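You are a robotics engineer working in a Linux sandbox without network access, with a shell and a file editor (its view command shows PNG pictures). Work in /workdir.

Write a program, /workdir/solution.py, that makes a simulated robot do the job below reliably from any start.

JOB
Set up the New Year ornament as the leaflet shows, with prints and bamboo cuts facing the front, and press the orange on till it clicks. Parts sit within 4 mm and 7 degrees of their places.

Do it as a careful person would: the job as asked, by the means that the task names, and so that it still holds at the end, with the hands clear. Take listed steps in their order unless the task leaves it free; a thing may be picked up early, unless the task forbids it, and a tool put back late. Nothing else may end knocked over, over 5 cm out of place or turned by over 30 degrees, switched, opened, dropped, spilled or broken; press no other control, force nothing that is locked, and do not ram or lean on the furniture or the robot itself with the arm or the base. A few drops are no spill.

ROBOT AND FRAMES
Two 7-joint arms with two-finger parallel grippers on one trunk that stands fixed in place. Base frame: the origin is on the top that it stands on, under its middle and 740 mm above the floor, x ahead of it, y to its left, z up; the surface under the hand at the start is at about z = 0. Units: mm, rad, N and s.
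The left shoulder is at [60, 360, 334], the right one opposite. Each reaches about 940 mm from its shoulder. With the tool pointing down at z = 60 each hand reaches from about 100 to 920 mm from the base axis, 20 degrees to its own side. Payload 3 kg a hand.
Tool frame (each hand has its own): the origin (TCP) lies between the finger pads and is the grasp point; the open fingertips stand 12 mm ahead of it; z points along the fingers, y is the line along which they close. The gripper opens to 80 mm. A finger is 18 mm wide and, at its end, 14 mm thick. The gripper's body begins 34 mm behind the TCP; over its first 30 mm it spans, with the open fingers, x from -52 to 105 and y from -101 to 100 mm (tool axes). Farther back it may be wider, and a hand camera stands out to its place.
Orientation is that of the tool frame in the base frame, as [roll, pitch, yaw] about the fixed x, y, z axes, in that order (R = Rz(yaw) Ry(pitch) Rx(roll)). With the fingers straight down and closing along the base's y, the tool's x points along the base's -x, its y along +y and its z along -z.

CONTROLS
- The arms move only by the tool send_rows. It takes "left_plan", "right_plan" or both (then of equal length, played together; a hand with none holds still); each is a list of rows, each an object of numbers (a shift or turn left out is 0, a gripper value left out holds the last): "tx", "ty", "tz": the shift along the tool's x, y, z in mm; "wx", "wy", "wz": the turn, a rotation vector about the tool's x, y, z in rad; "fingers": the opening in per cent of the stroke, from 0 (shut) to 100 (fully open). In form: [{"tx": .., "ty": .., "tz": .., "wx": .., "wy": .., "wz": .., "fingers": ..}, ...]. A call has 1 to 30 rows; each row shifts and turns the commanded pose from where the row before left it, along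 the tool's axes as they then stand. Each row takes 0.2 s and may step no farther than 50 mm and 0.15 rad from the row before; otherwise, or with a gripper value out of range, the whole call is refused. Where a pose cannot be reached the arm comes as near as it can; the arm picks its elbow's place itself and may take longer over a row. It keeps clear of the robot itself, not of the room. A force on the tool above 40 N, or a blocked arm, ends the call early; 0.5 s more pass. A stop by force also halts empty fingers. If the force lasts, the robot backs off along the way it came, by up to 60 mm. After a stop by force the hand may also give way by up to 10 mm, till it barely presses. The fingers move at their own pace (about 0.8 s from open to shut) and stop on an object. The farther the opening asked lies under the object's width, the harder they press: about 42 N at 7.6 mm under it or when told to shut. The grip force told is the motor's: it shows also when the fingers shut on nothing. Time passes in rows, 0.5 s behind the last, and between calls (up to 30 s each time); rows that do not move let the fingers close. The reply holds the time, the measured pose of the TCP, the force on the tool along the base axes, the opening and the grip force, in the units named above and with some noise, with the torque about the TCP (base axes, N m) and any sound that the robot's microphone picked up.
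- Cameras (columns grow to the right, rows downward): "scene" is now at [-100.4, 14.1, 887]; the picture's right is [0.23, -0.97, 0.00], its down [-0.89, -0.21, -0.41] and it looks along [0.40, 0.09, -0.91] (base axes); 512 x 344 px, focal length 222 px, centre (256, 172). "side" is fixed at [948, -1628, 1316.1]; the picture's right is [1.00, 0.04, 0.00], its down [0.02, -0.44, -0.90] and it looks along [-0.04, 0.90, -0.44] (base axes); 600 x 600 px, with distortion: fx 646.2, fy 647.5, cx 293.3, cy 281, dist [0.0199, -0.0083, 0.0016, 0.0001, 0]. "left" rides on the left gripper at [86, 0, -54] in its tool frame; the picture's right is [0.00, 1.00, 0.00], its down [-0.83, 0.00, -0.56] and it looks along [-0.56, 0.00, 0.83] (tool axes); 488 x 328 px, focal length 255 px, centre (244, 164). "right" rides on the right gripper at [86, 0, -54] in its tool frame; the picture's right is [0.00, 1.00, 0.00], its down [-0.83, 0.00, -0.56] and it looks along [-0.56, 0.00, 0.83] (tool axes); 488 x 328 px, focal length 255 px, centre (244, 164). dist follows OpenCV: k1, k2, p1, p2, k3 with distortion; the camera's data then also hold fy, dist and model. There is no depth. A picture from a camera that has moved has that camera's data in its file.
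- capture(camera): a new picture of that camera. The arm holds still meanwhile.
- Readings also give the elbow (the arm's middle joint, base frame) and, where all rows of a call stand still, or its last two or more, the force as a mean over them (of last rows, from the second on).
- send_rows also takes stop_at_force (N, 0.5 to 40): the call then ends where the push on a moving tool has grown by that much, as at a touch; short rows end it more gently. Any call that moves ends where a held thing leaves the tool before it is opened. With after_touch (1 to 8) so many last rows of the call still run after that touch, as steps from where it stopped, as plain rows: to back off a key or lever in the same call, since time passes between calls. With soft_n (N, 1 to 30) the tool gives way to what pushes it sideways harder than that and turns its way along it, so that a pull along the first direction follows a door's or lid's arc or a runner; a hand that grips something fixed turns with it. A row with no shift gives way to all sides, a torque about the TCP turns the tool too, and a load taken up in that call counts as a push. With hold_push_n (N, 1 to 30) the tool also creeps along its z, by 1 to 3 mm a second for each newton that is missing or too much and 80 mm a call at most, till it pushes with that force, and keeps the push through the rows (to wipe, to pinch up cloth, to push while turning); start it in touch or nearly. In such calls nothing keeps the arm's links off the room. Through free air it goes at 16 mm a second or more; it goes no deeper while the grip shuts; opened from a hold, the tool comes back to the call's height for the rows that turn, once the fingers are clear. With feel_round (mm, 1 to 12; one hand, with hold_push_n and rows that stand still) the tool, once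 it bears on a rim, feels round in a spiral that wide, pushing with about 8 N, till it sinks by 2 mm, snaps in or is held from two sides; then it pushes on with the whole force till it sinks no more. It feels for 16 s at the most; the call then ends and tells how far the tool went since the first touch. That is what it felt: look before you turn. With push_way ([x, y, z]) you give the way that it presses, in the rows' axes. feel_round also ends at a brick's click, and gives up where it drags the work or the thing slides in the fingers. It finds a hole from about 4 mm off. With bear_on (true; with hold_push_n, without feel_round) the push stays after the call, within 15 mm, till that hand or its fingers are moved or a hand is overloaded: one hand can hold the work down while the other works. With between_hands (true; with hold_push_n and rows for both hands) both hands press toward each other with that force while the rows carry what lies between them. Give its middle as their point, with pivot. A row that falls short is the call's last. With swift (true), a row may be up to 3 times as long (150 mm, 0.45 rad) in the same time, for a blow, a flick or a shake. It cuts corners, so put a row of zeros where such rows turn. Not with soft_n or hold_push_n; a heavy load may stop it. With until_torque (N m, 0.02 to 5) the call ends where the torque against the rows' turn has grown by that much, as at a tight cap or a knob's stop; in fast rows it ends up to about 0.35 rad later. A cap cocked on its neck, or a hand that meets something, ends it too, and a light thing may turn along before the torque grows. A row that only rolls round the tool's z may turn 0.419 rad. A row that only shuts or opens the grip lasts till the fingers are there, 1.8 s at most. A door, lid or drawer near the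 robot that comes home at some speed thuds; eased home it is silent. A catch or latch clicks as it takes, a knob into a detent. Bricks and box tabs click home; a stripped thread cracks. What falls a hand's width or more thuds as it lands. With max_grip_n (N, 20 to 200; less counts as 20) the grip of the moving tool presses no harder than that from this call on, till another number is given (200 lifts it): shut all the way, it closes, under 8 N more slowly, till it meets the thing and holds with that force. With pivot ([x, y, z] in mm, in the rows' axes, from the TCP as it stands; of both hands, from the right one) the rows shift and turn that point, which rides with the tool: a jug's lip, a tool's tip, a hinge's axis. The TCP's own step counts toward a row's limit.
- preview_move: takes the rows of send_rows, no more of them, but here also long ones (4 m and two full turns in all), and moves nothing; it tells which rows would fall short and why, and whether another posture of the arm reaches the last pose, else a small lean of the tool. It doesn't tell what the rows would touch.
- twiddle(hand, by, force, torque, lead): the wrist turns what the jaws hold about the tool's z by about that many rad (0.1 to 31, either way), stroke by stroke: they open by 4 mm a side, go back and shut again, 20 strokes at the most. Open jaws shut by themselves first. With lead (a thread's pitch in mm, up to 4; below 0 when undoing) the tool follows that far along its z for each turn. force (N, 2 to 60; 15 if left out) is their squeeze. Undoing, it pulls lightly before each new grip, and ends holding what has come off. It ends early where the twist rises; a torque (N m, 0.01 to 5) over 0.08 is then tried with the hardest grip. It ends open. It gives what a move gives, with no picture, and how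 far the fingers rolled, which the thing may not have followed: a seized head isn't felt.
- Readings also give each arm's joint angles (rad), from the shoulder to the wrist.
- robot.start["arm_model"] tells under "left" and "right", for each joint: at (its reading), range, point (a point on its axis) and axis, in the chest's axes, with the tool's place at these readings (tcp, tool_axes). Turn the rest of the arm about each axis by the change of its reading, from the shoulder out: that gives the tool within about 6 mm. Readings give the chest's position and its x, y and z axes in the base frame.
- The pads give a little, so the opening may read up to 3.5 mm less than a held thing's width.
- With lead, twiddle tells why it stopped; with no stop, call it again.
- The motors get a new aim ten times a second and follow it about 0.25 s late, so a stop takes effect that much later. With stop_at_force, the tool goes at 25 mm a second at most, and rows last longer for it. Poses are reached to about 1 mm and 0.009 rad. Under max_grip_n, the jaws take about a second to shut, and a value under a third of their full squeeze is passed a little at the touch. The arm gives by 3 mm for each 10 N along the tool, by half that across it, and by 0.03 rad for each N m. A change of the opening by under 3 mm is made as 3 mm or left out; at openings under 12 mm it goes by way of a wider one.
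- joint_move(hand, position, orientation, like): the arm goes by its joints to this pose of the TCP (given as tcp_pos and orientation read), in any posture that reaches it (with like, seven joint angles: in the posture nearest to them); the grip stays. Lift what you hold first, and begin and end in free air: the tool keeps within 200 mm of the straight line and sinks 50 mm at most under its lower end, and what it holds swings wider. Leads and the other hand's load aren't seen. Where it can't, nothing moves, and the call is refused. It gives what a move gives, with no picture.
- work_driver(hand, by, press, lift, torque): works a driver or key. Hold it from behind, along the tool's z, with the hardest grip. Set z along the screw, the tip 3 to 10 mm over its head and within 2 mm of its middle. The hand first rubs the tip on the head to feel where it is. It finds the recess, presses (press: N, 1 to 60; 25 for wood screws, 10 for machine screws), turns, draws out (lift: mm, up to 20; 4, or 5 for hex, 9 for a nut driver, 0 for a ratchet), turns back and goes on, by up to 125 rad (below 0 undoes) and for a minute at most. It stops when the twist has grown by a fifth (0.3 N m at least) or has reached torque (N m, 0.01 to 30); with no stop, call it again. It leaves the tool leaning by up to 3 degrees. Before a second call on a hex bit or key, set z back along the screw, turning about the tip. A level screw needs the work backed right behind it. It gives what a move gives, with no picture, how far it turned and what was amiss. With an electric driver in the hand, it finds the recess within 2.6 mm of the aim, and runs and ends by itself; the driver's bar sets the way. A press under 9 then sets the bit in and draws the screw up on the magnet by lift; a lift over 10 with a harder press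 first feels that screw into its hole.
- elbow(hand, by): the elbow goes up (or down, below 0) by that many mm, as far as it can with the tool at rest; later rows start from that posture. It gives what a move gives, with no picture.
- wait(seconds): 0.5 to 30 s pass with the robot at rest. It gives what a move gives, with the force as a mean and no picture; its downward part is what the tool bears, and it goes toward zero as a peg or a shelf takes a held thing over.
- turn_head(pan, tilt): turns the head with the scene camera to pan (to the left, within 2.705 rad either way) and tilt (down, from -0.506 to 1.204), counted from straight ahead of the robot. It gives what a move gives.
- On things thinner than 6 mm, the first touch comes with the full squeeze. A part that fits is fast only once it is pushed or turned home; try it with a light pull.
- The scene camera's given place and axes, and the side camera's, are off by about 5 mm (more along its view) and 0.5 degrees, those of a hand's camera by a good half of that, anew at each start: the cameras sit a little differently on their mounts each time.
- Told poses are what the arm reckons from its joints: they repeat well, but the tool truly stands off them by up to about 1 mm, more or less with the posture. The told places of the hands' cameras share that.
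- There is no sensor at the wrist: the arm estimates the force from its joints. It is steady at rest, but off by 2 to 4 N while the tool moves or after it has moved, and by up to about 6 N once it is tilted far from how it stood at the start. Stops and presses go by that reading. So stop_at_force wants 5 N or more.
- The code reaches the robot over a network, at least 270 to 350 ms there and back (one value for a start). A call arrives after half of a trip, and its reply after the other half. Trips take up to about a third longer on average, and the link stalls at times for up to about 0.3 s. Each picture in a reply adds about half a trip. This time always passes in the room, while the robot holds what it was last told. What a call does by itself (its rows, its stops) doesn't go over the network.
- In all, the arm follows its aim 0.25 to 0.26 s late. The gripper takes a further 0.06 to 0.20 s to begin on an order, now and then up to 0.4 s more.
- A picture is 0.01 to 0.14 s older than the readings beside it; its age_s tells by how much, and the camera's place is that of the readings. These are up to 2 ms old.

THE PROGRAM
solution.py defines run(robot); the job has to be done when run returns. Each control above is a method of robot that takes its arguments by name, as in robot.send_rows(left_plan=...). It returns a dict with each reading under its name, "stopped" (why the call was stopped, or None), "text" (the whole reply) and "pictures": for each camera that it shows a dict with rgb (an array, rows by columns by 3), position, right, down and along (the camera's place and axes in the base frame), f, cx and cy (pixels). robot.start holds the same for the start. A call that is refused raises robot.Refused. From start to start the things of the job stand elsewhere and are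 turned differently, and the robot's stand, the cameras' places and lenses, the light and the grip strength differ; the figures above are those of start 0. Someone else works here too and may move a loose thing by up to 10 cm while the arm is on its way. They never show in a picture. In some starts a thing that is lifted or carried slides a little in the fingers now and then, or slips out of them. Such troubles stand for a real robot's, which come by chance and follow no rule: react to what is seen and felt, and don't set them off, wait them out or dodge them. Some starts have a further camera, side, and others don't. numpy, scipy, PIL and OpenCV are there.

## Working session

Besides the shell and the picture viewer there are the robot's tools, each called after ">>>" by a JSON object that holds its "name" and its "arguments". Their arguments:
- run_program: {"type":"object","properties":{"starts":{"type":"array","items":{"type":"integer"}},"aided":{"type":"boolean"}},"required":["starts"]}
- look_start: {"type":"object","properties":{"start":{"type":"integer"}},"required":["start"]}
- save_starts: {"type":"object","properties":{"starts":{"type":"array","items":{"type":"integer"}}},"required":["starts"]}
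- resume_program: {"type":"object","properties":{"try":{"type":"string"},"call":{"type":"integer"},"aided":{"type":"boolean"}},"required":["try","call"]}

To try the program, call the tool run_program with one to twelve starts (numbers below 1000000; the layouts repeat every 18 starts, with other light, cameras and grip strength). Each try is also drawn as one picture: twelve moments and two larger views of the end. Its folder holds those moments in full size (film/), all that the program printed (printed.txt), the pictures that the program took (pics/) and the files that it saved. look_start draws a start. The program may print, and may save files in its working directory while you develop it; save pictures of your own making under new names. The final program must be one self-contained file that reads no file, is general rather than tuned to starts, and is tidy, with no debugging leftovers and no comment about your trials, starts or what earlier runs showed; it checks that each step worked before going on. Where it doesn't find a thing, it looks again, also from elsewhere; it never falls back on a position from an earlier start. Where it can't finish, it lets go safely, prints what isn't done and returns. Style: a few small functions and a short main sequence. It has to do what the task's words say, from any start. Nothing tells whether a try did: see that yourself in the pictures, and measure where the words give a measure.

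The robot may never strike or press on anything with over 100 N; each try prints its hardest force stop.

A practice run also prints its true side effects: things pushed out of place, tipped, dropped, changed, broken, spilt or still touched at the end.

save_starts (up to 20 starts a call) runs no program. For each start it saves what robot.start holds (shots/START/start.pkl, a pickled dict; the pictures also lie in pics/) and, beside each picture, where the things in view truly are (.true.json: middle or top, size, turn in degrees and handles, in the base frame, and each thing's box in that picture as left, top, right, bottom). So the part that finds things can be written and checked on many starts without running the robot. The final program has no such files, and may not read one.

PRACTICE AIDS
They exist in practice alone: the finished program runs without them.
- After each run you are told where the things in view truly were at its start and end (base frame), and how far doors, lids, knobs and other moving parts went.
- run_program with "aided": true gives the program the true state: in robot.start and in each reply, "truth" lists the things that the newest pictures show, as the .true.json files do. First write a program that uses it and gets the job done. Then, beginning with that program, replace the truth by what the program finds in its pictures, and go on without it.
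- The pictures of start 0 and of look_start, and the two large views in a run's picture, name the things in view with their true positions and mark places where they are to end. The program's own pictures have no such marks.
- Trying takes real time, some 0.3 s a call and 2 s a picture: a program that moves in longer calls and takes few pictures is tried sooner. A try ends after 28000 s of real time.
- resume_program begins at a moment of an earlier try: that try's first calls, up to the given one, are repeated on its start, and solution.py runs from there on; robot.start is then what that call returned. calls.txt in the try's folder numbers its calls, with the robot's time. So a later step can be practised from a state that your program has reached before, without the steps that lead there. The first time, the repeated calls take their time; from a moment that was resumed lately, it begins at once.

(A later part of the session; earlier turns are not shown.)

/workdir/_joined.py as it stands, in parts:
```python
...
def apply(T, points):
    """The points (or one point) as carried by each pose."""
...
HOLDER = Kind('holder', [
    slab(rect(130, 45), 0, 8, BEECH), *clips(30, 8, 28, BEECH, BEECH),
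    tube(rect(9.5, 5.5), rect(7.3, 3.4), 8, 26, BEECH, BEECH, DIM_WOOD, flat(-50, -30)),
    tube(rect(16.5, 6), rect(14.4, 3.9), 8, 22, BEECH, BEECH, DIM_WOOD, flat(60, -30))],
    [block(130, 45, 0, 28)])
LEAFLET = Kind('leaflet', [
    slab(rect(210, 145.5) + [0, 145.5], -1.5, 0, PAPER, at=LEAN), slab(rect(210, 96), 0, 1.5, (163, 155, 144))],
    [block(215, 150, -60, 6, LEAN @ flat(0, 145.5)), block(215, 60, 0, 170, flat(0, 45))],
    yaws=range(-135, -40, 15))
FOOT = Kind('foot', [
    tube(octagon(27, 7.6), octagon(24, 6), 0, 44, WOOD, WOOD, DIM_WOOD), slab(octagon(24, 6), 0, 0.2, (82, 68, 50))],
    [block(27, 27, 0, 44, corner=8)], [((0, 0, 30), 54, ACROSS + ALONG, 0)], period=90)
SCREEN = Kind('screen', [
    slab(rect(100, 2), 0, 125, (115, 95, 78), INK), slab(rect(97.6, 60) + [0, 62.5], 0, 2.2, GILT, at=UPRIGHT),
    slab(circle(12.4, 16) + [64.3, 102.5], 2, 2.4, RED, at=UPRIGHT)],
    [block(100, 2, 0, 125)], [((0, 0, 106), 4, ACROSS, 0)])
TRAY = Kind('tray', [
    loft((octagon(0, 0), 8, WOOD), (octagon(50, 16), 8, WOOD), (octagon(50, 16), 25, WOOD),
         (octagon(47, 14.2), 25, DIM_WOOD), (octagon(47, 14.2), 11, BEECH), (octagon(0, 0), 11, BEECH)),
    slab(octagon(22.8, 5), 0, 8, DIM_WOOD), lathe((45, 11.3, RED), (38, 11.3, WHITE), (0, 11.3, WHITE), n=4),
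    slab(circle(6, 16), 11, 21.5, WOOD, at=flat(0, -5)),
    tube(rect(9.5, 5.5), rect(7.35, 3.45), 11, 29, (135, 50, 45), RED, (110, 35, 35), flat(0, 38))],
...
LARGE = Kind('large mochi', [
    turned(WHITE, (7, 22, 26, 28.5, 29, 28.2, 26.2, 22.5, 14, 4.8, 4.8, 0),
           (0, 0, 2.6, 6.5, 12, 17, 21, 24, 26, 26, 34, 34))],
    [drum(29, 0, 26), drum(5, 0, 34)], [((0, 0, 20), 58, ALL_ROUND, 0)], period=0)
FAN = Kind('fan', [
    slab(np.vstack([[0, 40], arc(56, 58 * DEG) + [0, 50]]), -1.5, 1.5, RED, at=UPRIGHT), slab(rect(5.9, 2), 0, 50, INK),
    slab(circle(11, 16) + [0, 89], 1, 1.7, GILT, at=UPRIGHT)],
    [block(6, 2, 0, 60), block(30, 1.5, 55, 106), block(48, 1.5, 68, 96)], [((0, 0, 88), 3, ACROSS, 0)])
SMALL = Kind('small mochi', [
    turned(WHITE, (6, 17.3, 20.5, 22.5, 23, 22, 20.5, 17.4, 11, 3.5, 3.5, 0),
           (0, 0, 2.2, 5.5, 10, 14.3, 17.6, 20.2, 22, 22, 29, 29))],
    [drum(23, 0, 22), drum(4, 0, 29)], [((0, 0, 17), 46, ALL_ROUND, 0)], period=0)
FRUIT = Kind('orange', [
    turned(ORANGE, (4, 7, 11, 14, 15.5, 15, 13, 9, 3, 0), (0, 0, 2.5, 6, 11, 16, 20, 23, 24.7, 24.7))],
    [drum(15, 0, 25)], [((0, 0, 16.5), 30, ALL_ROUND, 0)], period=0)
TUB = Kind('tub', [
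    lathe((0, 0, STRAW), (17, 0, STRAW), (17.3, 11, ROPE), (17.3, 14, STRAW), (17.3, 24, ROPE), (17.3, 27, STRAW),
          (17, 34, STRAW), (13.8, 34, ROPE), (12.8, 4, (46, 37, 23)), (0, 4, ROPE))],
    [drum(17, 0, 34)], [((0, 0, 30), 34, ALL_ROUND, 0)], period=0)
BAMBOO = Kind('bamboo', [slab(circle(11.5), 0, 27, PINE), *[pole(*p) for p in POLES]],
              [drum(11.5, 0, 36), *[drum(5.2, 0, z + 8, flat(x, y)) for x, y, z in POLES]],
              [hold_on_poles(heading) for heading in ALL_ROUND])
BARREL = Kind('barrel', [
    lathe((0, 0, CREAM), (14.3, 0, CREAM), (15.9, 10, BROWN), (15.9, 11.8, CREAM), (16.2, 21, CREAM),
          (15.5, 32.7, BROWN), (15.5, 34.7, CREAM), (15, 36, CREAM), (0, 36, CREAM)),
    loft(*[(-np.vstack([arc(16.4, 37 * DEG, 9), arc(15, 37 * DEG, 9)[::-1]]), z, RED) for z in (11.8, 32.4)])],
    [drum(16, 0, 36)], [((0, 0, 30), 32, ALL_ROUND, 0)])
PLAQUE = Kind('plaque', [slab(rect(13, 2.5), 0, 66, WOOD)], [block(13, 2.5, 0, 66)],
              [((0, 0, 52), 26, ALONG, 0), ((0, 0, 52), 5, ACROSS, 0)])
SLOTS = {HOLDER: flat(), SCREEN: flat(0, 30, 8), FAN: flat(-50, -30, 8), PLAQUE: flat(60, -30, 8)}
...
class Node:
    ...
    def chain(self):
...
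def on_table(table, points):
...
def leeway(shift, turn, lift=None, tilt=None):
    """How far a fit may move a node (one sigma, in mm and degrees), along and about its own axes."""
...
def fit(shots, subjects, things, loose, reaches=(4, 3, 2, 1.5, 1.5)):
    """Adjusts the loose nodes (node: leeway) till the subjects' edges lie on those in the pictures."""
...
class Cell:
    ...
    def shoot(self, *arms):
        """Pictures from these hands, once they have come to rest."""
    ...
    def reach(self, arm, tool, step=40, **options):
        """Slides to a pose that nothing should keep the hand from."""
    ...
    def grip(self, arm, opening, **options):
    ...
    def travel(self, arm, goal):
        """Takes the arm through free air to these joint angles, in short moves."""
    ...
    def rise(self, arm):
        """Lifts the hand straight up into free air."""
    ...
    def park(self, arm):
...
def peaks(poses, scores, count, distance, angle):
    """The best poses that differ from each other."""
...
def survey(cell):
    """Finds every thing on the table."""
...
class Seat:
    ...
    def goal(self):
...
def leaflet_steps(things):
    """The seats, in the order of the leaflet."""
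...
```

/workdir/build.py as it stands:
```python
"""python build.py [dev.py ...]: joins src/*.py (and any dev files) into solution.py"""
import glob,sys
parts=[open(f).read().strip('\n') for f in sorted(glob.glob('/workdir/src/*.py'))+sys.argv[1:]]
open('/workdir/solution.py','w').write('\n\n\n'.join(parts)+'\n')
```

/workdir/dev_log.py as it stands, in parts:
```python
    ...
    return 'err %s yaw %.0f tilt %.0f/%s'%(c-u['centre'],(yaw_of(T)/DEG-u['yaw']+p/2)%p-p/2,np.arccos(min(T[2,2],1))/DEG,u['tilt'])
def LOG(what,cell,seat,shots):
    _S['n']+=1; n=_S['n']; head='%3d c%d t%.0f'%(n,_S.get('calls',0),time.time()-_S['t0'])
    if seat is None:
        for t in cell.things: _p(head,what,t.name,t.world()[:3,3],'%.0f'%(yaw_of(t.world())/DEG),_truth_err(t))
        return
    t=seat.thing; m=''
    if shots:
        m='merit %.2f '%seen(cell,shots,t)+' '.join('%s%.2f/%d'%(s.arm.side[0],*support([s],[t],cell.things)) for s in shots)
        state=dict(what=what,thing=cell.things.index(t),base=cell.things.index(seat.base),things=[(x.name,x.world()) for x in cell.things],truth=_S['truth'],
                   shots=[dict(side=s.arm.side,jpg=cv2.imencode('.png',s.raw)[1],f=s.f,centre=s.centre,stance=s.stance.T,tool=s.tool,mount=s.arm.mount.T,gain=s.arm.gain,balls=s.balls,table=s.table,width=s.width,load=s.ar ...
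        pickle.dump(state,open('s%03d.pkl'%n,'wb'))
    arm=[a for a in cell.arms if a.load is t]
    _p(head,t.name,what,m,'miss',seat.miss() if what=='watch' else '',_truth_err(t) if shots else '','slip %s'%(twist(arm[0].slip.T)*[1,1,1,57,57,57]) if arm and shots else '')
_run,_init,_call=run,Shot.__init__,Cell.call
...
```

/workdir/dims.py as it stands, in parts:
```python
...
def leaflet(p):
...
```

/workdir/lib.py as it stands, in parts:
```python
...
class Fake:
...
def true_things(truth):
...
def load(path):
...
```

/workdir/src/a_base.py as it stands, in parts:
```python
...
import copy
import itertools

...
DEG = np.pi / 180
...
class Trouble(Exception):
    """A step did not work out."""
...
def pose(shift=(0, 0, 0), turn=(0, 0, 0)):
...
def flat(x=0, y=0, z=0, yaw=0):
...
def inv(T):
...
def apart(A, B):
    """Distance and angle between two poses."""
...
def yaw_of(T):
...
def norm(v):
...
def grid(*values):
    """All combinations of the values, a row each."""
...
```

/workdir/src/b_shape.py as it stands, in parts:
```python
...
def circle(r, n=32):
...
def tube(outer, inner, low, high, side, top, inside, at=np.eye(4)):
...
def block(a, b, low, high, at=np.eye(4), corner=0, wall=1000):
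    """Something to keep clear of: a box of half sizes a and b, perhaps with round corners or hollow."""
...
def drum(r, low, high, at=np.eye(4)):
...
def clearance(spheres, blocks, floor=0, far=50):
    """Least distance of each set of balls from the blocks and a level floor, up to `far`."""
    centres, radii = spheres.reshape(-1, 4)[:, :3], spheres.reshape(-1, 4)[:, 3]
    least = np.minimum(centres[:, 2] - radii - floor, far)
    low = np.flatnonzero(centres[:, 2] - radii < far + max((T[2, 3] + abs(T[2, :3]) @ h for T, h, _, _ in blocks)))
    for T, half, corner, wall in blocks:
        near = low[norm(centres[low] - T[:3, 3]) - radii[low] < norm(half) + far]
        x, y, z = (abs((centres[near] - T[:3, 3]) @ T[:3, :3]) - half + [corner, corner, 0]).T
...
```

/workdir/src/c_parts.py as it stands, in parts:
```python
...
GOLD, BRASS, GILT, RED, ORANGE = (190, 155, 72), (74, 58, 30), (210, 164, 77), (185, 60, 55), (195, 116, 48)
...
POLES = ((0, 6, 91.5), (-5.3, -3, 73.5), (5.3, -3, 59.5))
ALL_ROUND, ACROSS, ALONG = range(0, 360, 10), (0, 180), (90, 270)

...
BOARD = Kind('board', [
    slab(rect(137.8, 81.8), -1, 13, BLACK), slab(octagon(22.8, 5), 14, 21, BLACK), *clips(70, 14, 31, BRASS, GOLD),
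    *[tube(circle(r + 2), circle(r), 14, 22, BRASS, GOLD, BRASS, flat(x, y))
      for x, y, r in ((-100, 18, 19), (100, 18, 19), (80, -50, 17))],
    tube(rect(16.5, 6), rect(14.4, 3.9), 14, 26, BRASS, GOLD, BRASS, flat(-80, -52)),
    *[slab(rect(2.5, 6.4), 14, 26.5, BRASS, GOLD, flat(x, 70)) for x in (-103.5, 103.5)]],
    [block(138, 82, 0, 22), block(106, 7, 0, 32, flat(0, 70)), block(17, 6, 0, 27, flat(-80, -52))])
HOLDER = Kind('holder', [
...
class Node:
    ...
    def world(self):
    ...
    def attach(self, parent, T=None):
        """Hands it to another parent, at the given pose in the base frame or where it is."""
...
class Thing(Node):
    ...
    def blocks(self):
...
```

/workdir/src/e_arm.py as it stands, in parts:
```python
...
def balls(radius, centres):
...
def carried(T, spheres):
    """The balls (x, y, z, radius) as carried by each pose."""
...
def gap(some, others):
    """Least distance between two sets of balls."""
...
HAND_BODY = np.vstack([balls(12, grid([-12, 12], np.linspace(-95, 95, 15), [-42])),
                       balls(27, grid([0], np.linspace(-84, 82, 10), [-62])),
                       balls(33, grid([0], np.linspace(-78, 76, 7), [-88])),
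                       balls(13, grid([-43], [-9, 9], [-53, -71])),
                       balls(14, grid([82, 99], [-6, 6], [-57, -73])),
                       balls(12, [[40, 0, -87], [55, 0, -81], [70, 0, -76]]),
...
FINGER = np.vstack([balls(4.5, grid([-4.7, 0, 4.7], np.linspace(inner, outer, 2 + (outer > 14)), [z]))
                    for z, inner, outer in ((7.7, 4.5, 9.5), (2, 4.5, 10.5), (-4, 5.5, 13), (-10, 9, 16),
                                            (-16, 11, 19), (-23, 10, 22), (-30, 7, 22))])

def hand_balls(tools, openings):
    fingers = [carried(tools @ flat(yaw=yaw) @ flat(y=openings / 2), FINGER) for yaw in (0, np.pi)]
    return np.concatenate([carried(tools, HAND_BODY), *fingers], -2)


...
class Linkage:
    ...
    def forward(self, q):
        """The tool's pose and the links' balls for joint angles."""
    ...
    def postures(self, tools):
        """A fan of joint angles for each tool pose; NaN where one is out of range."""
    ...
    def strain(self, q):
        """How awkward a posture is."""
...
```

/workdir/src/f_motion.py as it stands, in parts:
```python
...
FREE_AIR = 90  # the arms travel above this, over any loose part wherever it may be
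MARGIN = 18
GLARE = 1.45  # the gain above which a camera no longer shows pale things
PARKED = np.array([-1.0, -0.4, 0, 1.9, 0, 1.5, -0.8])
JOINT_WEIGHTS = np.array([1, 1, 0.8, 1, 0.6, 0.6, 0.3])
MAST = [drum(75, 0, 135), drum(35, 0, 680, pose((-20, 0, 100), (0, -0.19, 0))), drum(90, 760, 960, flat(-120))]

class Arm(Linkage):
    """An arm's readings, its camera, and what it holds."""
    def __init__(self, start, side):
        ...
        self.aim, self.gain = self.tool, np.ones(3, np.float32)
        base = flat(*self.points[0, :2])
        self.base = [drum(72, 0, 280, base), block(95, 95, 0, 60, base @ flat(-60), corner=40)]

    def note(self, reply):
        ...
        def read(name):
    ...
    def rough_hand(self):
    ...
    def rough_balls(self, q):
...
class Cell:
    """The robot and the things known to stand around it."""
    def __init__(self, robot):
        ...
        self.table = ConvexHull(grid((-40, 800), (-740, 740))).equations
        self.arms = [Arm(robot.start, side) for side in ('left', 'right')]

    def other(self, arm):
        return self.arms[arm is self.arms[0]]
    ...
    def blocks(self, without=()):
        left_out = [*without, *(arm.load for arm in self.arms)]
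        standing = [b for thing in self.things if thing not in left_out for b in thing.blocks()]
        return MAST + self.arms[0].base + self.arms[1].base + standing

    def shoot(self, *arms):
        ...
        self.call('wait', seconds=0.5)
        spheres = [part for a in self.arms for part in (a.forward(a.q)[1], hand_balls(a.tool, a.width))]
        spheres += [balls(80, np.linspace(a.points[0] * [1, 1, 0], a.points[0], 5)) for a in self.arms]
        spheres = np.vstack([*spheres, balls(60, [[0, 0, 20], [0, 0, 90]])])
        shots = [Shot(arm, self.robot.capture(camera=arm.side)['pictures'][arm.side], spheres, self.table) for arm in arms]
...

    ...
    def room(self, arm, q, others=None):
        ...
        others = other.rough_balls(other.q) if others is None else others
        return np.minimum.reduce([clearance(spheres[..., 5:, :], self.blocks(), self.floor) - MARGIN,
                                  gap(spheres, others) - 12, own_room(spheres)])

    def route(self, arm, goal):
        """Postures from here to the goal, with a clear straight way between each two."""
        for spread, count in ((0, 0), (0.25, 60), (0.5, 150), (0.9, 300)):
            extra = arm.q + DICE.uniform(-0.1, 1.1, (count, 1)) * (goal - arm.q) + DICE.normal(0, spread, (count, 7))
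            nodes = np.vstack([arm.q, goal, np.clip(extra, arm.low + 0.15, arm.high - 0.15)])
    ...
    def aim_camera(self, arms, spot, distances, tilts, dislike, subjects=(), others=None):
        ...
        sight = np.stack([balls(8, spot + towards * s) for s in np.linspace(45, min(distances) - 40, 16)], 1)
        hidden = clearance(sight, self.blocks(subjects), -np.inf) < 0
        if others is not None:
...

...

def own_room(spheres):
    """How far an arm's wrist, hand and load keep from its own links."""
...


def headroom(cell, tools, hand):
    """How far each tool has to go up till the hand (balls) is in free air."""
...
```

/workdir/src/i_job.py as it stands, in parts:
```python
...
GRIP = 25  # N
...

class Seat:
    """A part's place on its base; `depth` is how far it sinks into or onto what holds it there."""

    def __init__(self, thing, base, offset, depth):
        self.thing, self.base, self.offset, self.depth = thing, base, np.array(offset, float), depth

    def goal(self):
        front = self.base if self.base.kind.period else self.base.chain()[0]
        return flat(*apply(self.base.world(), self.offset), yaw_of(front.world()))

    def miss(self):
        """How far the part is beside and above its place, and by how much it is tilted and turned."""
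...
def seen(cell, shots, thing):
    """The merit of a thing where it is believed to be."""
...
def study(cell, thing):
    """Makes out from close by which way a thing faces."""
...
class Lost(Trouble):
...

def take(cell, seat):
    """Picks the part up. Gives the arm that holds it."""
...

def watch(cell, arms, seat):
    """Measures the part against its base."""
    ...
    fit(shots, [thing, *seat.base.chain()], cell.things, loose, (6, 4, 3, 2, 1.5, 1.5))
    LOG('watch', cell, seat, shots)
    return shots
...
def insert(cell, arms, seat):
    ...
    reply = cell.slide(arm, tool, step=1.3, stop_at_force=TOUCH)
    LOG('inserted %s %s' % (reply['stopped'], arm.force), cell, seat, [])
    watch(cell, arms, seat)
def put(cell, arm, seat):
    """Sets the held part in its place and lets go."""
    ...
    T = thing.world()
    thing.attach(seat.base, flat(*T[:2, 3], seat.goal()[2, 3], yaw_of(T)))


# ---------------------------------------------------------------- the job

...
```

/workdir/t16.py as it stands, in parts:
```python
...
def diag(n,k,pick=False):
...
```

View /workdir/pics/mast.png

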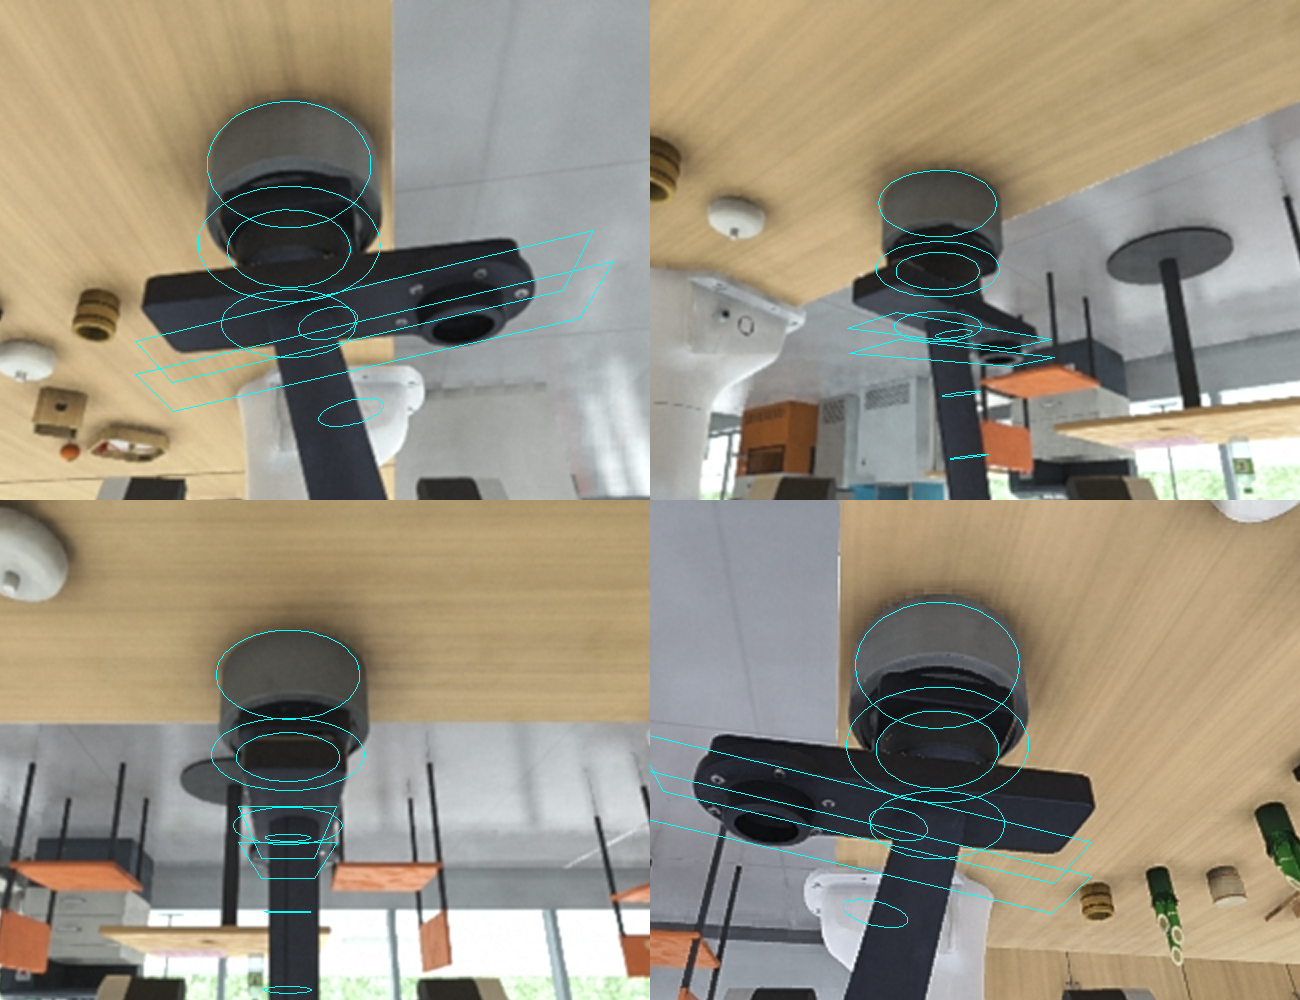

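```bash
cd /workdir && python - <<'EOF'
s=open('src/f_motion.py').read()
s=s.replace("PARKED = np.array([-1.0,","PARKED = np.array([-1.5,")
s=s.replace("""MAST = [drum(75, 0, 135), drum(35, 0, 680, pose((-20, 0, 100), (0, -0.19, 0))), drum(90, 760, 960, flat(-120))]""",
"""MAST = [drum(58, 0, 60), block(96, 32, 0, 110, flat(-20)), drum(40, 0, 680, pose((-10, 0, 100), (0, -0.19, 0))),
        drum(110, 740, 980, flat(-120))]""")
s=s.replace("""        base = flat(*self.points[0, :2])
        self.base = [drum(72, 0, 280, base), block(95, 95, 0, 60, base @ flat(-60), corner=40)]
""","""        base = flat(*self.points[0, :2])
        self.base = [drum(104, 0, 180, base), drum(85, 0, 280, base), block(110, 110, 0, 80, base @ flat(-70), 60)]
""")
s=s.replace("""        self.arms = [Arm(robot.start, side) for side in ('left', 'right')]
""","""        self.arms = [Arm(robot.start, side) for side in ('left', 'right')]
        self.body = MAST + self.arms[0].base + self.arms[1].base  # with the berth that the robot gives itself
""")
s=s.replace("""        standing = [b for thing in self.things if thing not in left_out for b in thing.blocks()]
        return MAST + self.arms[0].base + self.arms[1].base + standing
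""","""        return [b for thing in self.things if thing not in left_out for b in thing.blocks()]
""")
s=s.replace("""        return np.minimum.reduce([clearance(spheres[..., 5:, :], self.blocks(), self.floor) - MARGIN,
                                  gap(spheres, others) - 12, own_room(spheres)])""",
"""        return np.minimum.reduce([clearance(spheres[..., 5:, :], self.blocks(), self.floor) - MARGIN,
                                  self.robot_room(spheres, others)])

    def robot_room(self, spheres, others):
        \"\"\"How far an arm's balls keep from the robot's body, the other arm's balls and the arm's own links.\"\"\"
        own = np.minimum(gap(spheres[..., :5, :], spheres[..., 12:, :]), gap(spheres[..., 5:10, :], spheres[..., 16:, :]))
        return np.minimum.reduce([clearance(spheres[..., 5:, :], self.body), gap(spheres, others) - 24, own - 8])""")
s=s.replace("clearance(sight, self.blocks(subjects), -np.inf)","clearance(sight, self.blocks(subjects) + MAST, -np.inf)")
a=s.index("def own_room"); b=s.index("def headroom")
s=s[:a]+s[b:]
open('src/f_motion.py','w').write(s)
s=open('src/b_shape.py').read()
s=s.replace("""far + max((T[2, 3] + abs(T[2, :3]) @ h for T, h, _, _ in blocks)))""","""far + max([T[2, 3] + abs(T[2, :3]) @ h for T, h, _, _ in blocks] + [0]))""")
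open('src/b_shape.py','w').write(s)
s=open('src/c_parts.py').read()
s=s.replace("""    [block(138, 82, 0, 22), block(106, 7, 0, 32, flat(0, 70)), block(17, 6, 0, 27, flat(-80, -52))])""",
"""    [block(138, 82, 0, 14), block(23, 23, 0, 21), block(106, 7, 0, 32, flat(0, 70)), block(17, 6, 0, 27, flat(-80, -52)),
     *[drum(r + 2, 0, 22, flat(x, y)) for x, y, r in RINGS]], [((0, 0, 27.5), 45.6, ACROSS + ALONG, 0)])""")
s=s.replace("""    *[tube(circle(r + 2), circle(r), 14, 22, BRASS, GOLD, BRASS, flat(x, y))
      for x, y, r in ((-100, 18, 19), (100, 18, 19), (80, -50, 17))],""","""    *[tube(circle(r + 2), circle(r), 14, 22, BRASS, GOLD, BRASS, flat(x, y)) for x, y, r in RINGS],""")
s=s.replace("ALL_ROUND, ACROSS","RINGS = ((-100, 18, 19), (100, 18, 19), (80, -50, 17))\nALL_ROUND, ACROSS")
open('src/c_parts.py','w').write(s)
EOF
cat > src/h_grasp.py <<'EOF'
# ---------------------------------------------------------------- choosing a grasp

DOWN = np.diag([-1.0, 1.0, -1.0, 1.0])
SPARE_TO_TAKE, SPARE_TO_LEAVE = (9, 14, 22), (7, 11)  # by how much the jaws may stand wider than the part
HEIGHTS = flat(z=np.array([0, 7, 15, 25, 40, 60, 90, 130])[:, None])


@functools.cache
def grasps(kind):
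    """Tool poses in a thing's frame, widths, dislikes, and a family: grasps that only its symmetry tells apart."""
    rows = [(flat(*point, heading * DEG) @ pose(turn=(0, pitch * DEG, 0)) @ DOWN, width, dislike,
             hash((k, pitch, heading % kind.period if kind.period else 0)))
            for k, (point, width, headings, dislike) in enumerate(kind.holds)
            for heading in headings for pitch in range(0, 360, 10)]
    return [np.array(column) for column in zip(*rows)]


def hand_room(tools, widths, spares, blocks):
    """For each tool pose the opening that leaves the most room on the way down to it, and that room."""
    openings = np.clip(np.add.outer(spares, widths), 14, 80)
    rooms = np.tile(clearance(carried(HEIGHTS @ tools, HAND_BODY), blocks, far=12).min(0), (len(spares), 1))
    free = rooms[0] > 0
    for room, opening in zip(rooms, openings if free.any() else ()):
        fingers = finger_balls(HEIGHTS @ tools[free], opening[free])
        room[free] = np.minimum(room[free], clearance(fingers, blocks, far=12).min(0))
    best = (rooms + openings / 100).argmax(0), np.arange(len(tools))
    return openings[best], rooms[best]


def postures_over(cell, arm, tools):
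    """For each tool pose the best posture in free air from which to go straight down to it, and its cost."""
    height = headroom(cell, tools, arm.rough_hand())
    Q = arm.postures(flat(z=np.minimum([0 * height, height, height + 30], 500)) @ tools)
    cost = np.nan_to_num(arm.strain(Q).max(0) + norm(Q[2] - Q[0]) / 2, nan=np.inf)
    few = np.argsort(cost, 1)[:, :21:3]
    Q, cost = np.nan_to_num(np.take_along_axis(Q[:2], few[None, ..., None], 2)), np.take_along_axis(cost, few, 1)
    low, parked = arm.rough_balls(Q[0]), cell.other(arm).rough_balls(PARKED)
    room = np.minimum.reduce([clearance(low[..., 5:16, :], cell.blocks(), 40) - 10, cell.robot_room(low, parked),
                              cell.room(arm, Q[1], parked)])
    cost = np.where(room > 0, cost + 3 * np.exp(-np.maximum(room, 0) / 10), np.inf)
    best = np.arange(len(tools)), cost.argmin(1)
    return Q[1][best], cost[best]


class Approaches:
    """Ways for the hands to come down to each of some tool poses, with their openings, postures and costs."""

    def __init__(self, cell, arms, tools, widths, spares, blocks):
        tilt, room, self.opening = np.arccos(np.clip(-tools[:, 2, 2], -1, 1)), *np.zeros((2, len(tools)))
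        steep = tilt < 65 * DEG
        if steep.any():
            self.opening[steep], room[steep] = hand_room(tools[steep], widths[steep], spares, blocks)
        free = room > 0.8
        self.q, self.cost = np.zeros((len(arms), len(tools), 7)), np.full((len(arms), len(tools)), np.inf)
        for k, arm in enumerate(arms if free.any() else ()):
            self.q[k, free], cost = postures_over(cell, arm, tools[free])
            self.cost[k, free] = cost + 8 * np.exp(-room[free] / 3) + 2 * tilt[free] ** 2


def blocks_with(cell, thing, T):
    """What is in the way once the thing stands at this pose."""
    return cell.blocks([thing]) + Thing(thing.kind, T).blocks()


def ways_to_take(cell, thing):
    holds, widths, *_ = grasps(thing.kind)
    return Approaches(cell, cell.arms, thing.world() @ holds, widths, SPARE_TO_TAKE, cell.blocks())


def ways_to_leave(cell, thing, goal):
    holds, widths, *_ = grasps(thing.kind)
    return Approaches(cell, cell.arms, goal @ holds, widths, SPARE_TO_LEAVE, blocks_with(cell, thing, goal))


class Pick:
    """The best grasp that serves both to take a thing and to set it at a goal; its cost is infinite if none does."""

    def __init__(self, cell, thing, goal):
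        holds, widths, dislikes, family = grasps(thing.kind)
        self.thing, self.taking, self.leaving = thing, ways_to_take(cell, thing), ways_to_leave(cell, thing, goal)
        alike = np.where(family[:, None] == family, self.leaving.cost[:, None], np.inf).min(2)
        self.costs = self.taking.cost + dislikes + alike
        a, k = np.unravel_index(self.costs.argmin(), self.costs.shape)
        self.arm, self.q, self.cost = cell.arms[a], self.taking.q[a, k], self.costs[a, k]
        self.hold, self.width, self.opening = holds[k], widths[k], self.taking.opening[k]


def plan_place(cell, arm, goal):
    """The posture over the goal and the opening to let go with. A thing that is alike all round is turned to suit."""
    thing, hold = arm.load, inv(arm.load.world()) @ arm.stance.T
    turns = flat(yaw=np.arange(0, 360, thing.kind.period or 10) * DEG)
    ways = Approaches(cell, [arm], goal @ turns @ hold, np.full(len(turns), arm.span), SPARE_TO_LEAVE,
                      blocks_with(cell, thing, goal))
    cost = ways.cost[0] + norm((ways.q[0] - arm.q) * JOINT_WEIGHTS) / 8
    if cost.min() == np.inf:
        raise Trouble(f'the hand has no room to set the {thing.name} there')
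    thing.T = thing.T @ inv(turns[cost.argmin()])
    return ways.q[0, cost.argmin()], ways.opening[cost.argmin()]


def stopover(cell, thing, *ways):
    """A pose on a free spot of the table where the thing can be handled with a good grasp of each of these ways."""
    holds, widths, *_ = grasps(thing.kind)
    spots = grid(range(200, 561, 40), range(-440, 441, 40), [0])
    free = clearance(balls(0, spots + 20 * Z)[:, None], cell.blocks() + cell.body, -np.inf, 130)
    free = (free - norm(spots - [380, 0, 0]) / 20) * on_table(cell.table + [0, 0, 70], spots)
    for spot in peaks(flat(*spots[free > 45].T), free[free > 45], 8, 110, np.pi):
        poses, cost = spot @ flat(yaw=np.arange(0, 360, 30) * DEG), 0
        for way in ways:
            good = np.argsort(way.cost.min(0))[:16]
            there = Approaches(cell, cell.arms, (poses[:, None] @ holds[good]).reshape(-1, 4, 4),
                               np.tile(widths[good], len(poses)), SPARE_TO_TAKE, cell.blocks([thing]))
            cost = cost + (there.cost.reshape(2, len(poses), -1) + way.cost[:, None, good]).min((0, 2))
        if cost.min() < np.inf:
            return poses[cost.argmin()]
    raise Trouble(f'there is no free spot for the {thing.name}')
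EOF
python - <<'EOF'
s=open('/workdir/src/e_arm.py').read()
s=s.replace("""def hand_balls(tools, openings):
    fingers = [carried(tools @ flat(yaw=yaw) @ flat(y=openings / 2), FINGER) for yaw in (0, np.pi)]
    return np.concatenate([carried(tools, HAND_BODY), *fingers], -2)
""","""def finger_balls(tools, openings):
    return np.concatenate([carried(tools @ flat(yaw=yaw) @ flat(y=openings / 2), FINGER) for yaw in (0, np.pi)], -2)
""")
open('/workdir/src/e_arm.py','w').write(s)
s=open('/workdir/src/f_motion.py').read()
s=s.replace("""        spheres = [part for a in self.arms for part in (a.forward(a.q)[1], hand_balls(a.tool, a.width))]
""","""        spheres = [part for a in self.arms
                   for part in (a.forward(a.q)[1], carried(a.tool, HAND_BODY), finger_balls(a.tool, a.width))]
""")
open('/workdir/src/f_motion.py','w').write(s)
s=open('/workdir/src/a_base.py').read()
s=s.replace("import itertools","import functools\nimport itertools")
open('/workdir/src/a_base.py','w').write(s)
EOF
cat > t14.py <<'EOF'
from lib import *
LAY=pickle.load(open('layouts.pkl','rb'))
for n in map(int,sys.argv[1:]):
    start=pickle.load(open(f'shots/{n}/start.pkl','rb'))
    cell=Cell(Fake(start)); cell.things=true_things(LAY[n]); cell.floor=FREE_AIR
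    for a in cell.arms: a.q=PARKED
    b=[t for t in cell.things if t.kind is BOARD][0]
    line='%d board %s %.0f: '%(n,b.T[:2,3].round(),yaw_of(b.T)/DEG); t0=time.time()
    for seat in leaflet_steps(cell.things):
        p=Pick(cell,seat.thing,seat.goal())
        c=[np.isfinite(x).sum() for x in (p.taking.cost,p.leaving.cost,p.costs)]
        if c[2]<3 or min(c[:2])<6: line+='%s %s %.0f; '%(seat.thing.name,'/'.join(map(str,c)),p.cost)
        seat.thing.attach(seat.base,seat.goal())
    print(line,'(%.0fs)'%(time.time()-t0),flush=True)
EOF
export OMP_NUM_THREADS=1 OPENBLAS_NUM_THREADS=1; (python t14.py 0 2 4 6 8 10 12 14 16 > o1.txt 2>&1 &  python t14.py 1 3 5 7 9 11 13 15 17 > o2.txt 2>&1; wait); cat o1.txt o2.txt
```

```text
0 board [237. 103.] 134: tub 299/0/0 inf; bamboo 147/0/0 inf;  (21s)
2 board [421. -51.] -84: bamboo 8/75/0 inf;  (19s)
4 board [353.   9.] -87:  (20s)
6 board [377. 174.] -86:  (19s)
8 board [306.  51.] -175:  (18s)
10 board [358.  68.] -19:  (19s)
12 board [254. -71.] -6: tub 151/0/0 inf; bamboo 46/0/0 inf; bamboo 101/38/0 inf;  (18s)
14 board [ 357. -121.] 8: tub 0/30/0 inf; bamboo 56/23/0 inf; bamboo 85/69/0 inf;  (18s)
16 board [414. 126.] 173:  (19s)
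1 board [345. 164.] -99:  (19s)
3 board [419.  36.] 2: tub 456/0/0 inf; bamboo 143/2/0 inf;  (17s)
5 board [324.  -8.] -176: bamboo 10/36/0 inf; barrel 32/91/0 inf;  (18s)
7 board [166. 121.] -84: tub 69/0/0 inf; tub 30/2/4 8; bamboo 115/0/0 inf; bamboo 131/28/0 inf; barrel 418/0/0 inf; plaque 73/0/0 inf;  (19s)
9 board [372.  83.] -95: tub 254/4/50 7; bamboo 81/64/0 inf;  (16s)
11 board [240. 138.] -171: tub 227/0/0 inf; bamboo 11/94/0 inf; bamboo 175/3/1 13; barrel 200/1/0 inf;  (19s)
13 board [349. 154.] -88:  (18s)
15 board [320. 130.] -90:  (16s)
17 board [353.  12.] -94: bamboo 94/76/0 inf;  (18s)
```

```bash
cd /workdir && cat > t20.py <<'EOF'
from lib import *
LAY=pickle.load(open('layouts.pkl','rb'))
for n in map(int,sys.argv[1:]):
    start=pickle.load(open(f'shots/{n}/start.pkl','rb'))
    cell=Cell(Fake(start)); cell.things=true_things(LAY[n]); cell.floor=FREE_AIR
    for a in cell.arms: a.q=PARKED
    b=[t for t in cell.things if t.kind is BOARD][0]; T0=b.T
    others=np.vstack([carried(t.world(),balls(0,t.shape.dots[:300])) for t in cell.things if t is not b])
    seats=leaflet_steps(cell.things); home=[(s.thing.T) for s in seats]
    print(n,b.T[:2,3].round(),'%.0f'%(yaw_of(b.T)/DEG)); t0=time.time()
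    for yaw in (-25,-12,0,12,25):
        line='  %3d '%yaw
        for az in [None,*range(0,360,45)]:
            d=(0,0) if az is None else 44*np.array([np.cos(az*DEG),np.sin(az*DEG)])
            b.T=flat(*d)@T0@flat(yaw=yaw*DEG)
            free=min(clearance(others,[block(138,82,0,30,flat(*np.multiply(d,k))@T0@flat(yaw=yaw*DEG*k))],-np.inf) for k in (.5,1))
            for s,T in zip(seats,home): s.thing.parent,s.thing.T=None,T
            worst=[]
            for k,s in enumerate(seats):
                if k>=7 and (not worst or min(worst)>0): worst.append(np.isfinite(ways_to_leave(cell,s.thing,s.goal()).cost).sum())
                s.thing.attach(s.base,s.goal())
            line+=' %s:%2d/%-4.0f'%(az,min(worst),free)
        print(line,flush=True)
    print('%.0fs'%(time.time()-t0))
EOF
export OMP_NUM_THREADS=1 OPENBLAS_NUM_THREADS=1; (python t20.py 0 3 7 > o1.txt 2>&1 &  python t20.py 11 12 > o2.txt 2>&1; wait); cat o1.txt o2.txt
```

```text
0 [237. 103.] 134
  -25  None: 0/30   0:13/40   45: 0/24   90: 0/2    135: 0/4    180: 0/23   225: 0/40   270:15/50   315:21/50  
  -12  None: 0/25   0: 6/33   45: 0/16   90: 0/-9   135: 0/-1   180: 0/29   225: 0/41   270: 8/45   315:11/44  
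    0  None: 0/29   0: 4/29   45: 0/5    90: 0/-7   135: 0/21   180: 0/40   225: 0/50   270: 2/38   315: 7/43  
   12  None: 0/41   0: 0/32   45: 0/12   90: 0/18   135: 0/37   180: 0/50   225: 4/50   270: 0/50   315: 0/49  
   25  None: 3/50   0: 8/44   45: 0/34   90: 0/37   135: 0/50   180: 0/50   225: 0/50   270: 0/50   315: 0/50  
70s
3 [419.  36.] 2
  -25  None: 0/-4   0: 0/-9   45: 0/-4   90: 0/-14  135:21/-14  180:19/0    225:21/-8   270: 0/-15  315: 0/-8  
  -12  None: 0/9    0: 0/-9   45: 0/-1   90: 0/-14  135:18/-6   180:22/8    225:22/-8   270: 0/-8   315: 0/-5  
    0  None: 0/29   0: 0/-13  45: 0/2    90: 0/1    135:12/13   180:16/30   225:10/0    270: 0/-8   315: 0/-1  
   12  None: 0/16   0: 0/-9   45: 0/-4   90: 0/19   135:10/26   180:22/27   225: 7/-7   270: 0/-15  315: 0/-8  
   25  None: 2/11   0: 0/-9   45: 0/-5   90: 3/19   135:22/25   180:12/2    225: 6/-15  270: 0/-9   315: 0/-1  
61s
7 [166. 121.] -84
  -25  None: 0/28   0: 0/20   45: 0/26   90: 0/34   135: 0/46   180: 0/33   225: 0/17   270: 0/6    315: 0/-9  
  -12  None: 0/29   0: 0/31   45: 0/24   90: 0/50   135: 0/50   180: 0/37   225: 0/19   270: 0/-10  315: 0/1   
    0  None: 0/42   0: 0/28   45: 0/48   90: 0/50   135: 0/50   180: 0/45   225: 0/15   270: 0/-1   315: 0/8   
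   12  None: 0/46   0: 0/34   45: 0/50   90: 0/50   135: 0/50   180: 0/50   225: 0/28   270: 0/6    315: 0/8   
   25  None: 0/43   0: 0/21   45: 0/50   90: 0/50   135: 0/50   180: 0/50   225: 0/33   270: 0/6    315: 0/1   
24s
11 [240. 138.] -171
  -25  None: 0/22   0: 4/-1   45: 0/-12  90: 0/19   135: 0/45   180: 0/50   225: 0/31   270: 4/27   315: 7/13  
  -12  None: 0/29   0: 6/-12  45: 0/-1   90: 0/31   135: 0/50   180: 0/50   225: 0/50   270: 0/37   315: 1/6   
    0  None: 0/40   0:11/-3   45: 0/5    90: 0/33   135: 0/47   180: 0/50   225: 0/50   270: 0/44   315: 2/14  
   12  None: 0/42   0:11/2    45: 3/2    90: 0/17   135: 0/20   180: 0/49   225: 0/50   270: 0/48   315: 2/25  
   25  None: 0/32   0:10/-1   45: 6/-8   90: 2/-8   135: 0/-2   180: 0/30   225: 0/44   270: 0/44   315: 4/27  
75s
12 [254. -71.] -6
  -25  None: 0/22   0: 0/9    45: 8/-13  90: 0/-14  135: 0/12   180: 0/45   225: 0/13   270: 0/6    315: 0/6   
  -12  None: 0/45   0: 0/10   45: 2/7    90: 0/5    135: 0/27   180: 0/50   225: 0/34   270: 0/11   315: 4/13  
    0  None: 0/40   0: 0/24   45: 0/24   90: 0/14   135: 0/30   180: 0/50   225: 0/40   270: 0/25   315: 0/1   
   12  None: 0/44   0: 0/17   45: 0/17   90: 0/1    135: 0/11   180: 0/40   225: 2/26   270: 2/10   315: 0/19  
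   25  None: 0/24   0: 0/6    45: 2/5    90: 0/-15  135: 0/-14  180: 0/12   225: 4/6    270: 4/-14  315: 0/7   
44s
```

```bash
cd /workdir && cat > t21.py <<'EOF'
from lib import *
LAY=pickle.load(open('layouts.pkl','rb'))
n=int(sys.argv[1])
start=pickle.load(open(f'shots/{n}/start.pkl','rb'))
cell=Cell(Fake(start)); cell.things=true_things(LAY[n]); cell.floor=FREE_AIR
for a in cell.arms: a.q=PARKED
b=[t for t in cell.things if t.kind is BOARD][0]; T0=b.T
seats=leaflet_steps(cell.things); home=[(s.thing.T) for s in seats]
for yaw in (-27,-15,0,15,27):
    line='  %3d '%yaw
    for az in [-60,-30,0,30]:
        d=46*np.array([np.cos(az*DEG),np.sin(az*DEG)])
        b.T=flat(*d)@T0@flat(yaw=yaw*DEG)
        for s,T in zip(seats,home): s.thing.parent,s.thing.T=None,T
        worst=[]
        for k,s in enumerate(seats):
            if k>=7: worst.append(int(np.isfinite(ways_to_leave(cell,s.thing,s.goal()).cost).sum()))
            s.thing.attach(s.base,s.goal())
        line+=' %s:%s'%(az,worst)
    print(line,flush=True)
print([(t.name,t.T[:2,3].round().tolist()) for t in true_things(LAY[n])])
EOF
export OMP_NUM_THREADS=1 OPENBLAS_NUM_THREADS=1; (python t21.py 7 > o1.txt 2>&1 &  python t21.py 12 > o2.txt 2>&1; wait); cat o1.txt o2.txt
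```

```text
  -27  -60:[26, 0, 21, 0, 0, 5] -30:[23, 0, 19, 2, 0, 4] 0:[21, 0, 15, 5, 1, 0] 30:[10, 4, 8, 6, 2, 0]
  -15  -60:[6, 0, 2, 21, 0, 4] -30:[5, 0, 1, 57, 0, 0] 0:[3, 4, 0, 66, 0, 0] 30:[0, 14, 0, 60, 5, 0]
    0  -60:[0, 0, 0, 78, 0, 0] -30:[0, 6, 0, 81, 6, 0] 0:[0, 4, 0, 83, 14, 0] 30:[0, 16, 0, 81, 15, 0]
   15  -60:[0, 8, 0, 84, 4, 3] -30:[0, 2, 0, 79, 20, 1] 0:[0, 10, 0, 73, 40, 0] 30:[0, 14, 0, 76, 35, 0]
   27  -60:[1, 6, 0, 78, 32, 4] -30:[0, 12, 0, 73, 94, 4] 0:[0, 18, 0, 73, 101, 3] 30:[0, 34, 0, 77, 95, 0]
[('board', [166.0, 121.0]), ('foot', [466.0, 154.0]), ('tray', [214.0, 490.0]), ('large mochi', [446.0, 266.0]), ('small mochi', [335.0, 302.0]), ('tub', [62.0, -176.0]), ('bamboo', [231.0, -65.0]), ('tub', [151.0, -222.0]), ('bamboo', [251.0, -254.0]), ('screen', [457.0, -226.0]), ('fan', [384.0, -196.0]), ('plaque', [417.0, -301.0]), ('orange', [292.0, 385.0]), ('holder', [428.0, -235.0]), ('leaflet', [653.0, 215.0]), ('barrel', [316.0, -51.0])]
  -27  -60:[7, 10, 27, 50, 90, 10] -30:[24, 0, 41, 23, 97, 12] 0:[18, 0, 48, 14, 100, 15] 30:[22, 0, 44, 4, 105, 12]
  -15  -60:[7, 8, 7, 28, 94, 8] -30:[15, 2, 25, 4, 94, 8] 0:[21, 0, 40, 0, 92, 12] 30:[8, 2, 27, 0, 92, 16]
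    0  -60:[3, 14, 4, 8, 88, 4] -30:[18, 4, 22, 0, 68, 8] 0:[17, 0, 26, 0, 34, 12] 30:[12, 0, 10, 0, 50, 14]
   15  -60:[12, 0, 3, 8, 67, 7] -30:[23, 0, 16, 0, 22, 17] 0:[22, 0, 25, 0, 18, 20] 30:[11, 0, 12, 2, 26, 22]
   27  -60:[10, 2, 5, 8, 46, 15] -30:[18, 0, 9, 0, 24, 20] 0:[28, 0, 20, 0, 10, 21] 30:[19, 0, 24, 2, 16, 21]
[('board', [254.0, -71.0]), ('foot', [312.0, 96.0]), ('tray', [472.0, 391.0]), ('large mochi', [219.0, 293.0]), ('small mochi', [214.0, 101.0]), ('tub', [548.0, -237.0]), ('bamboo', [379.0, -247.0]), ('tub', [159.0, -235.0]), ('bamboo', [311.0, -265.0]), ('barrel', [561.0, -299.0]), ('screen', [490.0, -320.0]), ('fan', [430.0, -270.0]), ('plaque', [430.0, -380.0]), ('orange', [399.0, 228.0]), ('leaflet', [586.0, 78.0]), ('holder', [460.0, -320.0])]
```

```bash
cd /workdir && python - <<'EOF'
s=open('src/i_job.py').read()
a=s.index('class Seat:'); b=s.index('    def miss(self)')
s=s[:a]+'''class Seat:
    """A part's place on its base; `depth` is how far it sinks into or onto what holds it there."""

    def __init__(self, thing, base, place, depth):
        self.thing, self.base, self.place, self.depth = thing, base, place, depth

    def goal(self):
        front = self.base if self.base.kind.period else self.base.chain()[0]
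        return flat(*self.base.world()[:3, 3], yaw_of(front.world())) @ self.place

'''+s[b:]
a=s.index('def take(cell, seat)'); b=s.index('def watch(')
s=s[:a]+'''def seize(cell, pick, force):
    """Brings the hand down to a thing, as its camera guides it, and shuts the fingers."""
    arm, thing = pick.arm, pick.thing
    cell.park(cell.other(arm))
    cell.travel(arm, pick.q)
    shots = cell.shoot(arm)
    cell.grip(arm, pick.opening)
    tips = (thing.world() @ pick.hold)[2, 3] - 15
    above = apply(thing.world(), thing.shape.corners)[:, 2].max() + 10 - tips
    for height in (above, 0):
        fit(shots, [thing], cell.things, {thing: leeway(2, 3, 0.3, 0.1)})
        LOG('take', cell, thing, shots)
        if seen(cell, shots, thing) < 0.4:
            raise Lost(thing)
        cell.reach(arm, flat(z=height) @ thing.world() @ pick.hold, stop_at_force=12)
        shots = cell.shoot(arm)
    fit(shots, [thing], cell.things, {thing: leeway(2, 3, 0.3, 0.1)})
    LOG('between', cell, thing, shots)
    cell.grip(arm, 0, max_grip_n=force)
    LOG('gripped %s %.1f of %.1f pitch %.0f cost %.0f' % (arm.side, arm.width, pick.width, np.arcsin(pick.hold[2, 0]) / DEG, pick.cost), cell, thing, [])
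    if not -4.5 < arm.width - pick.width < 3 or arm.width < 0.4:
        raise Lost(thing)


def take(cell, pick):
    """Picks a part up."""
    arm, thing = pick.arm, pick.thing
    seize(cell, pick, GRIP)
    arm.slip.T, arm.load, arm.span = np.eye(4), thing, pick.width
    thing.attach(arm.slip)
    thing.T = flat(y=-apply(thing.T, pick.hold[:3, 3])[1]) @ thing.T
    cell.reach(arm, flat(z=22) @ arm.aim, step=6)
    cell.rise(arm)


'''+s[b:]
s=s.replace("LOG('watch', cell, seat, shots)","LOG('watch', cell, thing, shots, seat)")
s=s.replace("arm.force), cell, seat, [])","arm.force), cell, seat.thing, [])")
s=s.replace("""    thing.attach(seat.base, flat(*T[:2, 3], seat.goal()[2, 3], yaw_of(T)))""","""    thing.attach(seat.base if seat.depth else None, flat(*T[:2, 3], seat.goal()[2, 3], yaw_of(T)))""")
s=s[:s.index('# ---------------------------------------------------------------- the job')].rstrip()+'\n'
open('src/i_job.py','w').write(s)

s=open('dev_log.py').read()
s=s.replace("def LOG(what,cell,seat,shots):","def LOG(what,cell,t,shots,seat=None):")
s=s.replace("    if seat is None:\n","    if t is None:\n").replace("    t=seat.thing; m=''","    m=''")
s=s.replace("base=cell.things.index(seat.base)","base=cell.things.index(seat.base) if seat else None")
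s=s.replace("seat.miss() if what=='watch' else ''","seat.miss() if seat else ''")
open('dev_log.py','w').write(s)
EOF
cat > src/j_main.py <<'EOF'
# ---------------------------------------------------------------- the job

def leaflet_steps(things):
    """The seats, in the order of the leaflet."""
    def the(kind, number=0):
        return [thing for thing in things if thing.kind is kind][number]
    board = the(BOARD)
    return [Seat(the(FOOT), board, flat(0, 0, 14), 7), Seat(the(SCREEN), board, flat(0, 70, 14), 18),
            Seat(the(TRAY), the(FOOT), flat(0, 0, 36), 8),
            Seat(the(LARGE), the(TRAY), flat(0, -5, 11.3), 10.5), Seat(the(FAN), the(TRAY), flat(0, 38, 11), 18),
            Seat(the(SMALL), the(LARGE), flat(0, 0, 26), 8),
            Seat(the(FRUIT), the(SMALL), flat(0, 0, 22), 7),
            Seat(the(TUB), board, flat(-100, 18, 14), 8), Seat(the(TUB, 1), board, flat(100, 18, 14), 8),
            Seat(the(BAMBOO), the(TUB), flat(0, 0, 4), 30), Seat(the(BAMBOO, 1), the(TUB, 1), flat(0, 0, 4), 30),
            Seat(the(BARREL), board, flat(80, -50, 14), 8), Seat(the(PLAQUE), board, flat(-80, -52, 14), 12)]


def loose_parts(cell):
    """The parts that stand on the bare table."""
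    return [thing for thing in cell.things if not thing.parent and thing.kind not in (BOARD, HOLDER, LEAFLET)]


def move(cell, pick, seat):
    if pick.cost == np.inf:
        raise Trouble(f'no hand has room to take the {seat.thing.name}')
    take(cell, pick)
    put(cell, pick.arm, seat)


def set_aside(cell, thing, *ways):
    """Stands a part on a free spot."""
    board, spot = cell.things[0], stopover(cell, thing, *ways)
    LOG('aside to %s' % spot[:2, 3], cell, thing, [])
    move(cell, Pick(cell, thing, spot), Seat(thing, board, inv(board.world()) @ spot, 0))


def choose(cell, seat):
    """The best pick for a seat. Of two parts that are alike, the handier becomes the seat's."""
    thing, loose = seat.thing, loose_parts(cell)
    picks = [Pick(cell, part, seat.goal()) for part in {thing, *(t for t in loose if t.kind is thing.kind)}]
    pick = min(picks, key=lambda p: (p.cost, p.taking.cost.min()))
    thing.T, pick.thing.T, pick.thing = pick.thing.T, thing.T, thing
    return pick


def set_up(cell, seat):
    """Brings a part to its seat. Where no one grasp will do, it or a neighbour is first stood elsewhere."""
    thing = seat.thing
    for _ in range(4):
        pick = choose(cell, seat)
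        if pick.cost < np.inf:
            return move(cell, pick, seat)
        if pick.leaving.cost.min() == np.inf:
            break
        if pick.taking.cost.min() < np.inf and thing.kind not in SLOTS:
            set_aside(cell, thing, pick.taking, pick.leaving)
        else:
            neighbour = min((t for t in loose_parts(cell) if t is not thing), key=lambda t: apart(t.T, thing.world())[0])
            set_aside(cell, neighbour, ways_to_take(cell, neighbour))
    raise Trouble(f'no hand has room to set the {thing.name}')


def run(robot):
    cell = Cell(robot)
    survey(cell)
    for thing in cell.things:
        if thing.kind in (BAMBOO, BARREL):
            study(cell, thing)
    LOG('survey', cell, None, [])
    for seat in leaflet_steps(cell.things):
        set_up(cell, seat)
    for arm in cell.arms:
        cell.park(arm)
EOF
python build.py dev_log.py && python -c "import solution" && rm -f log.txt
```

```text
(no output)
```

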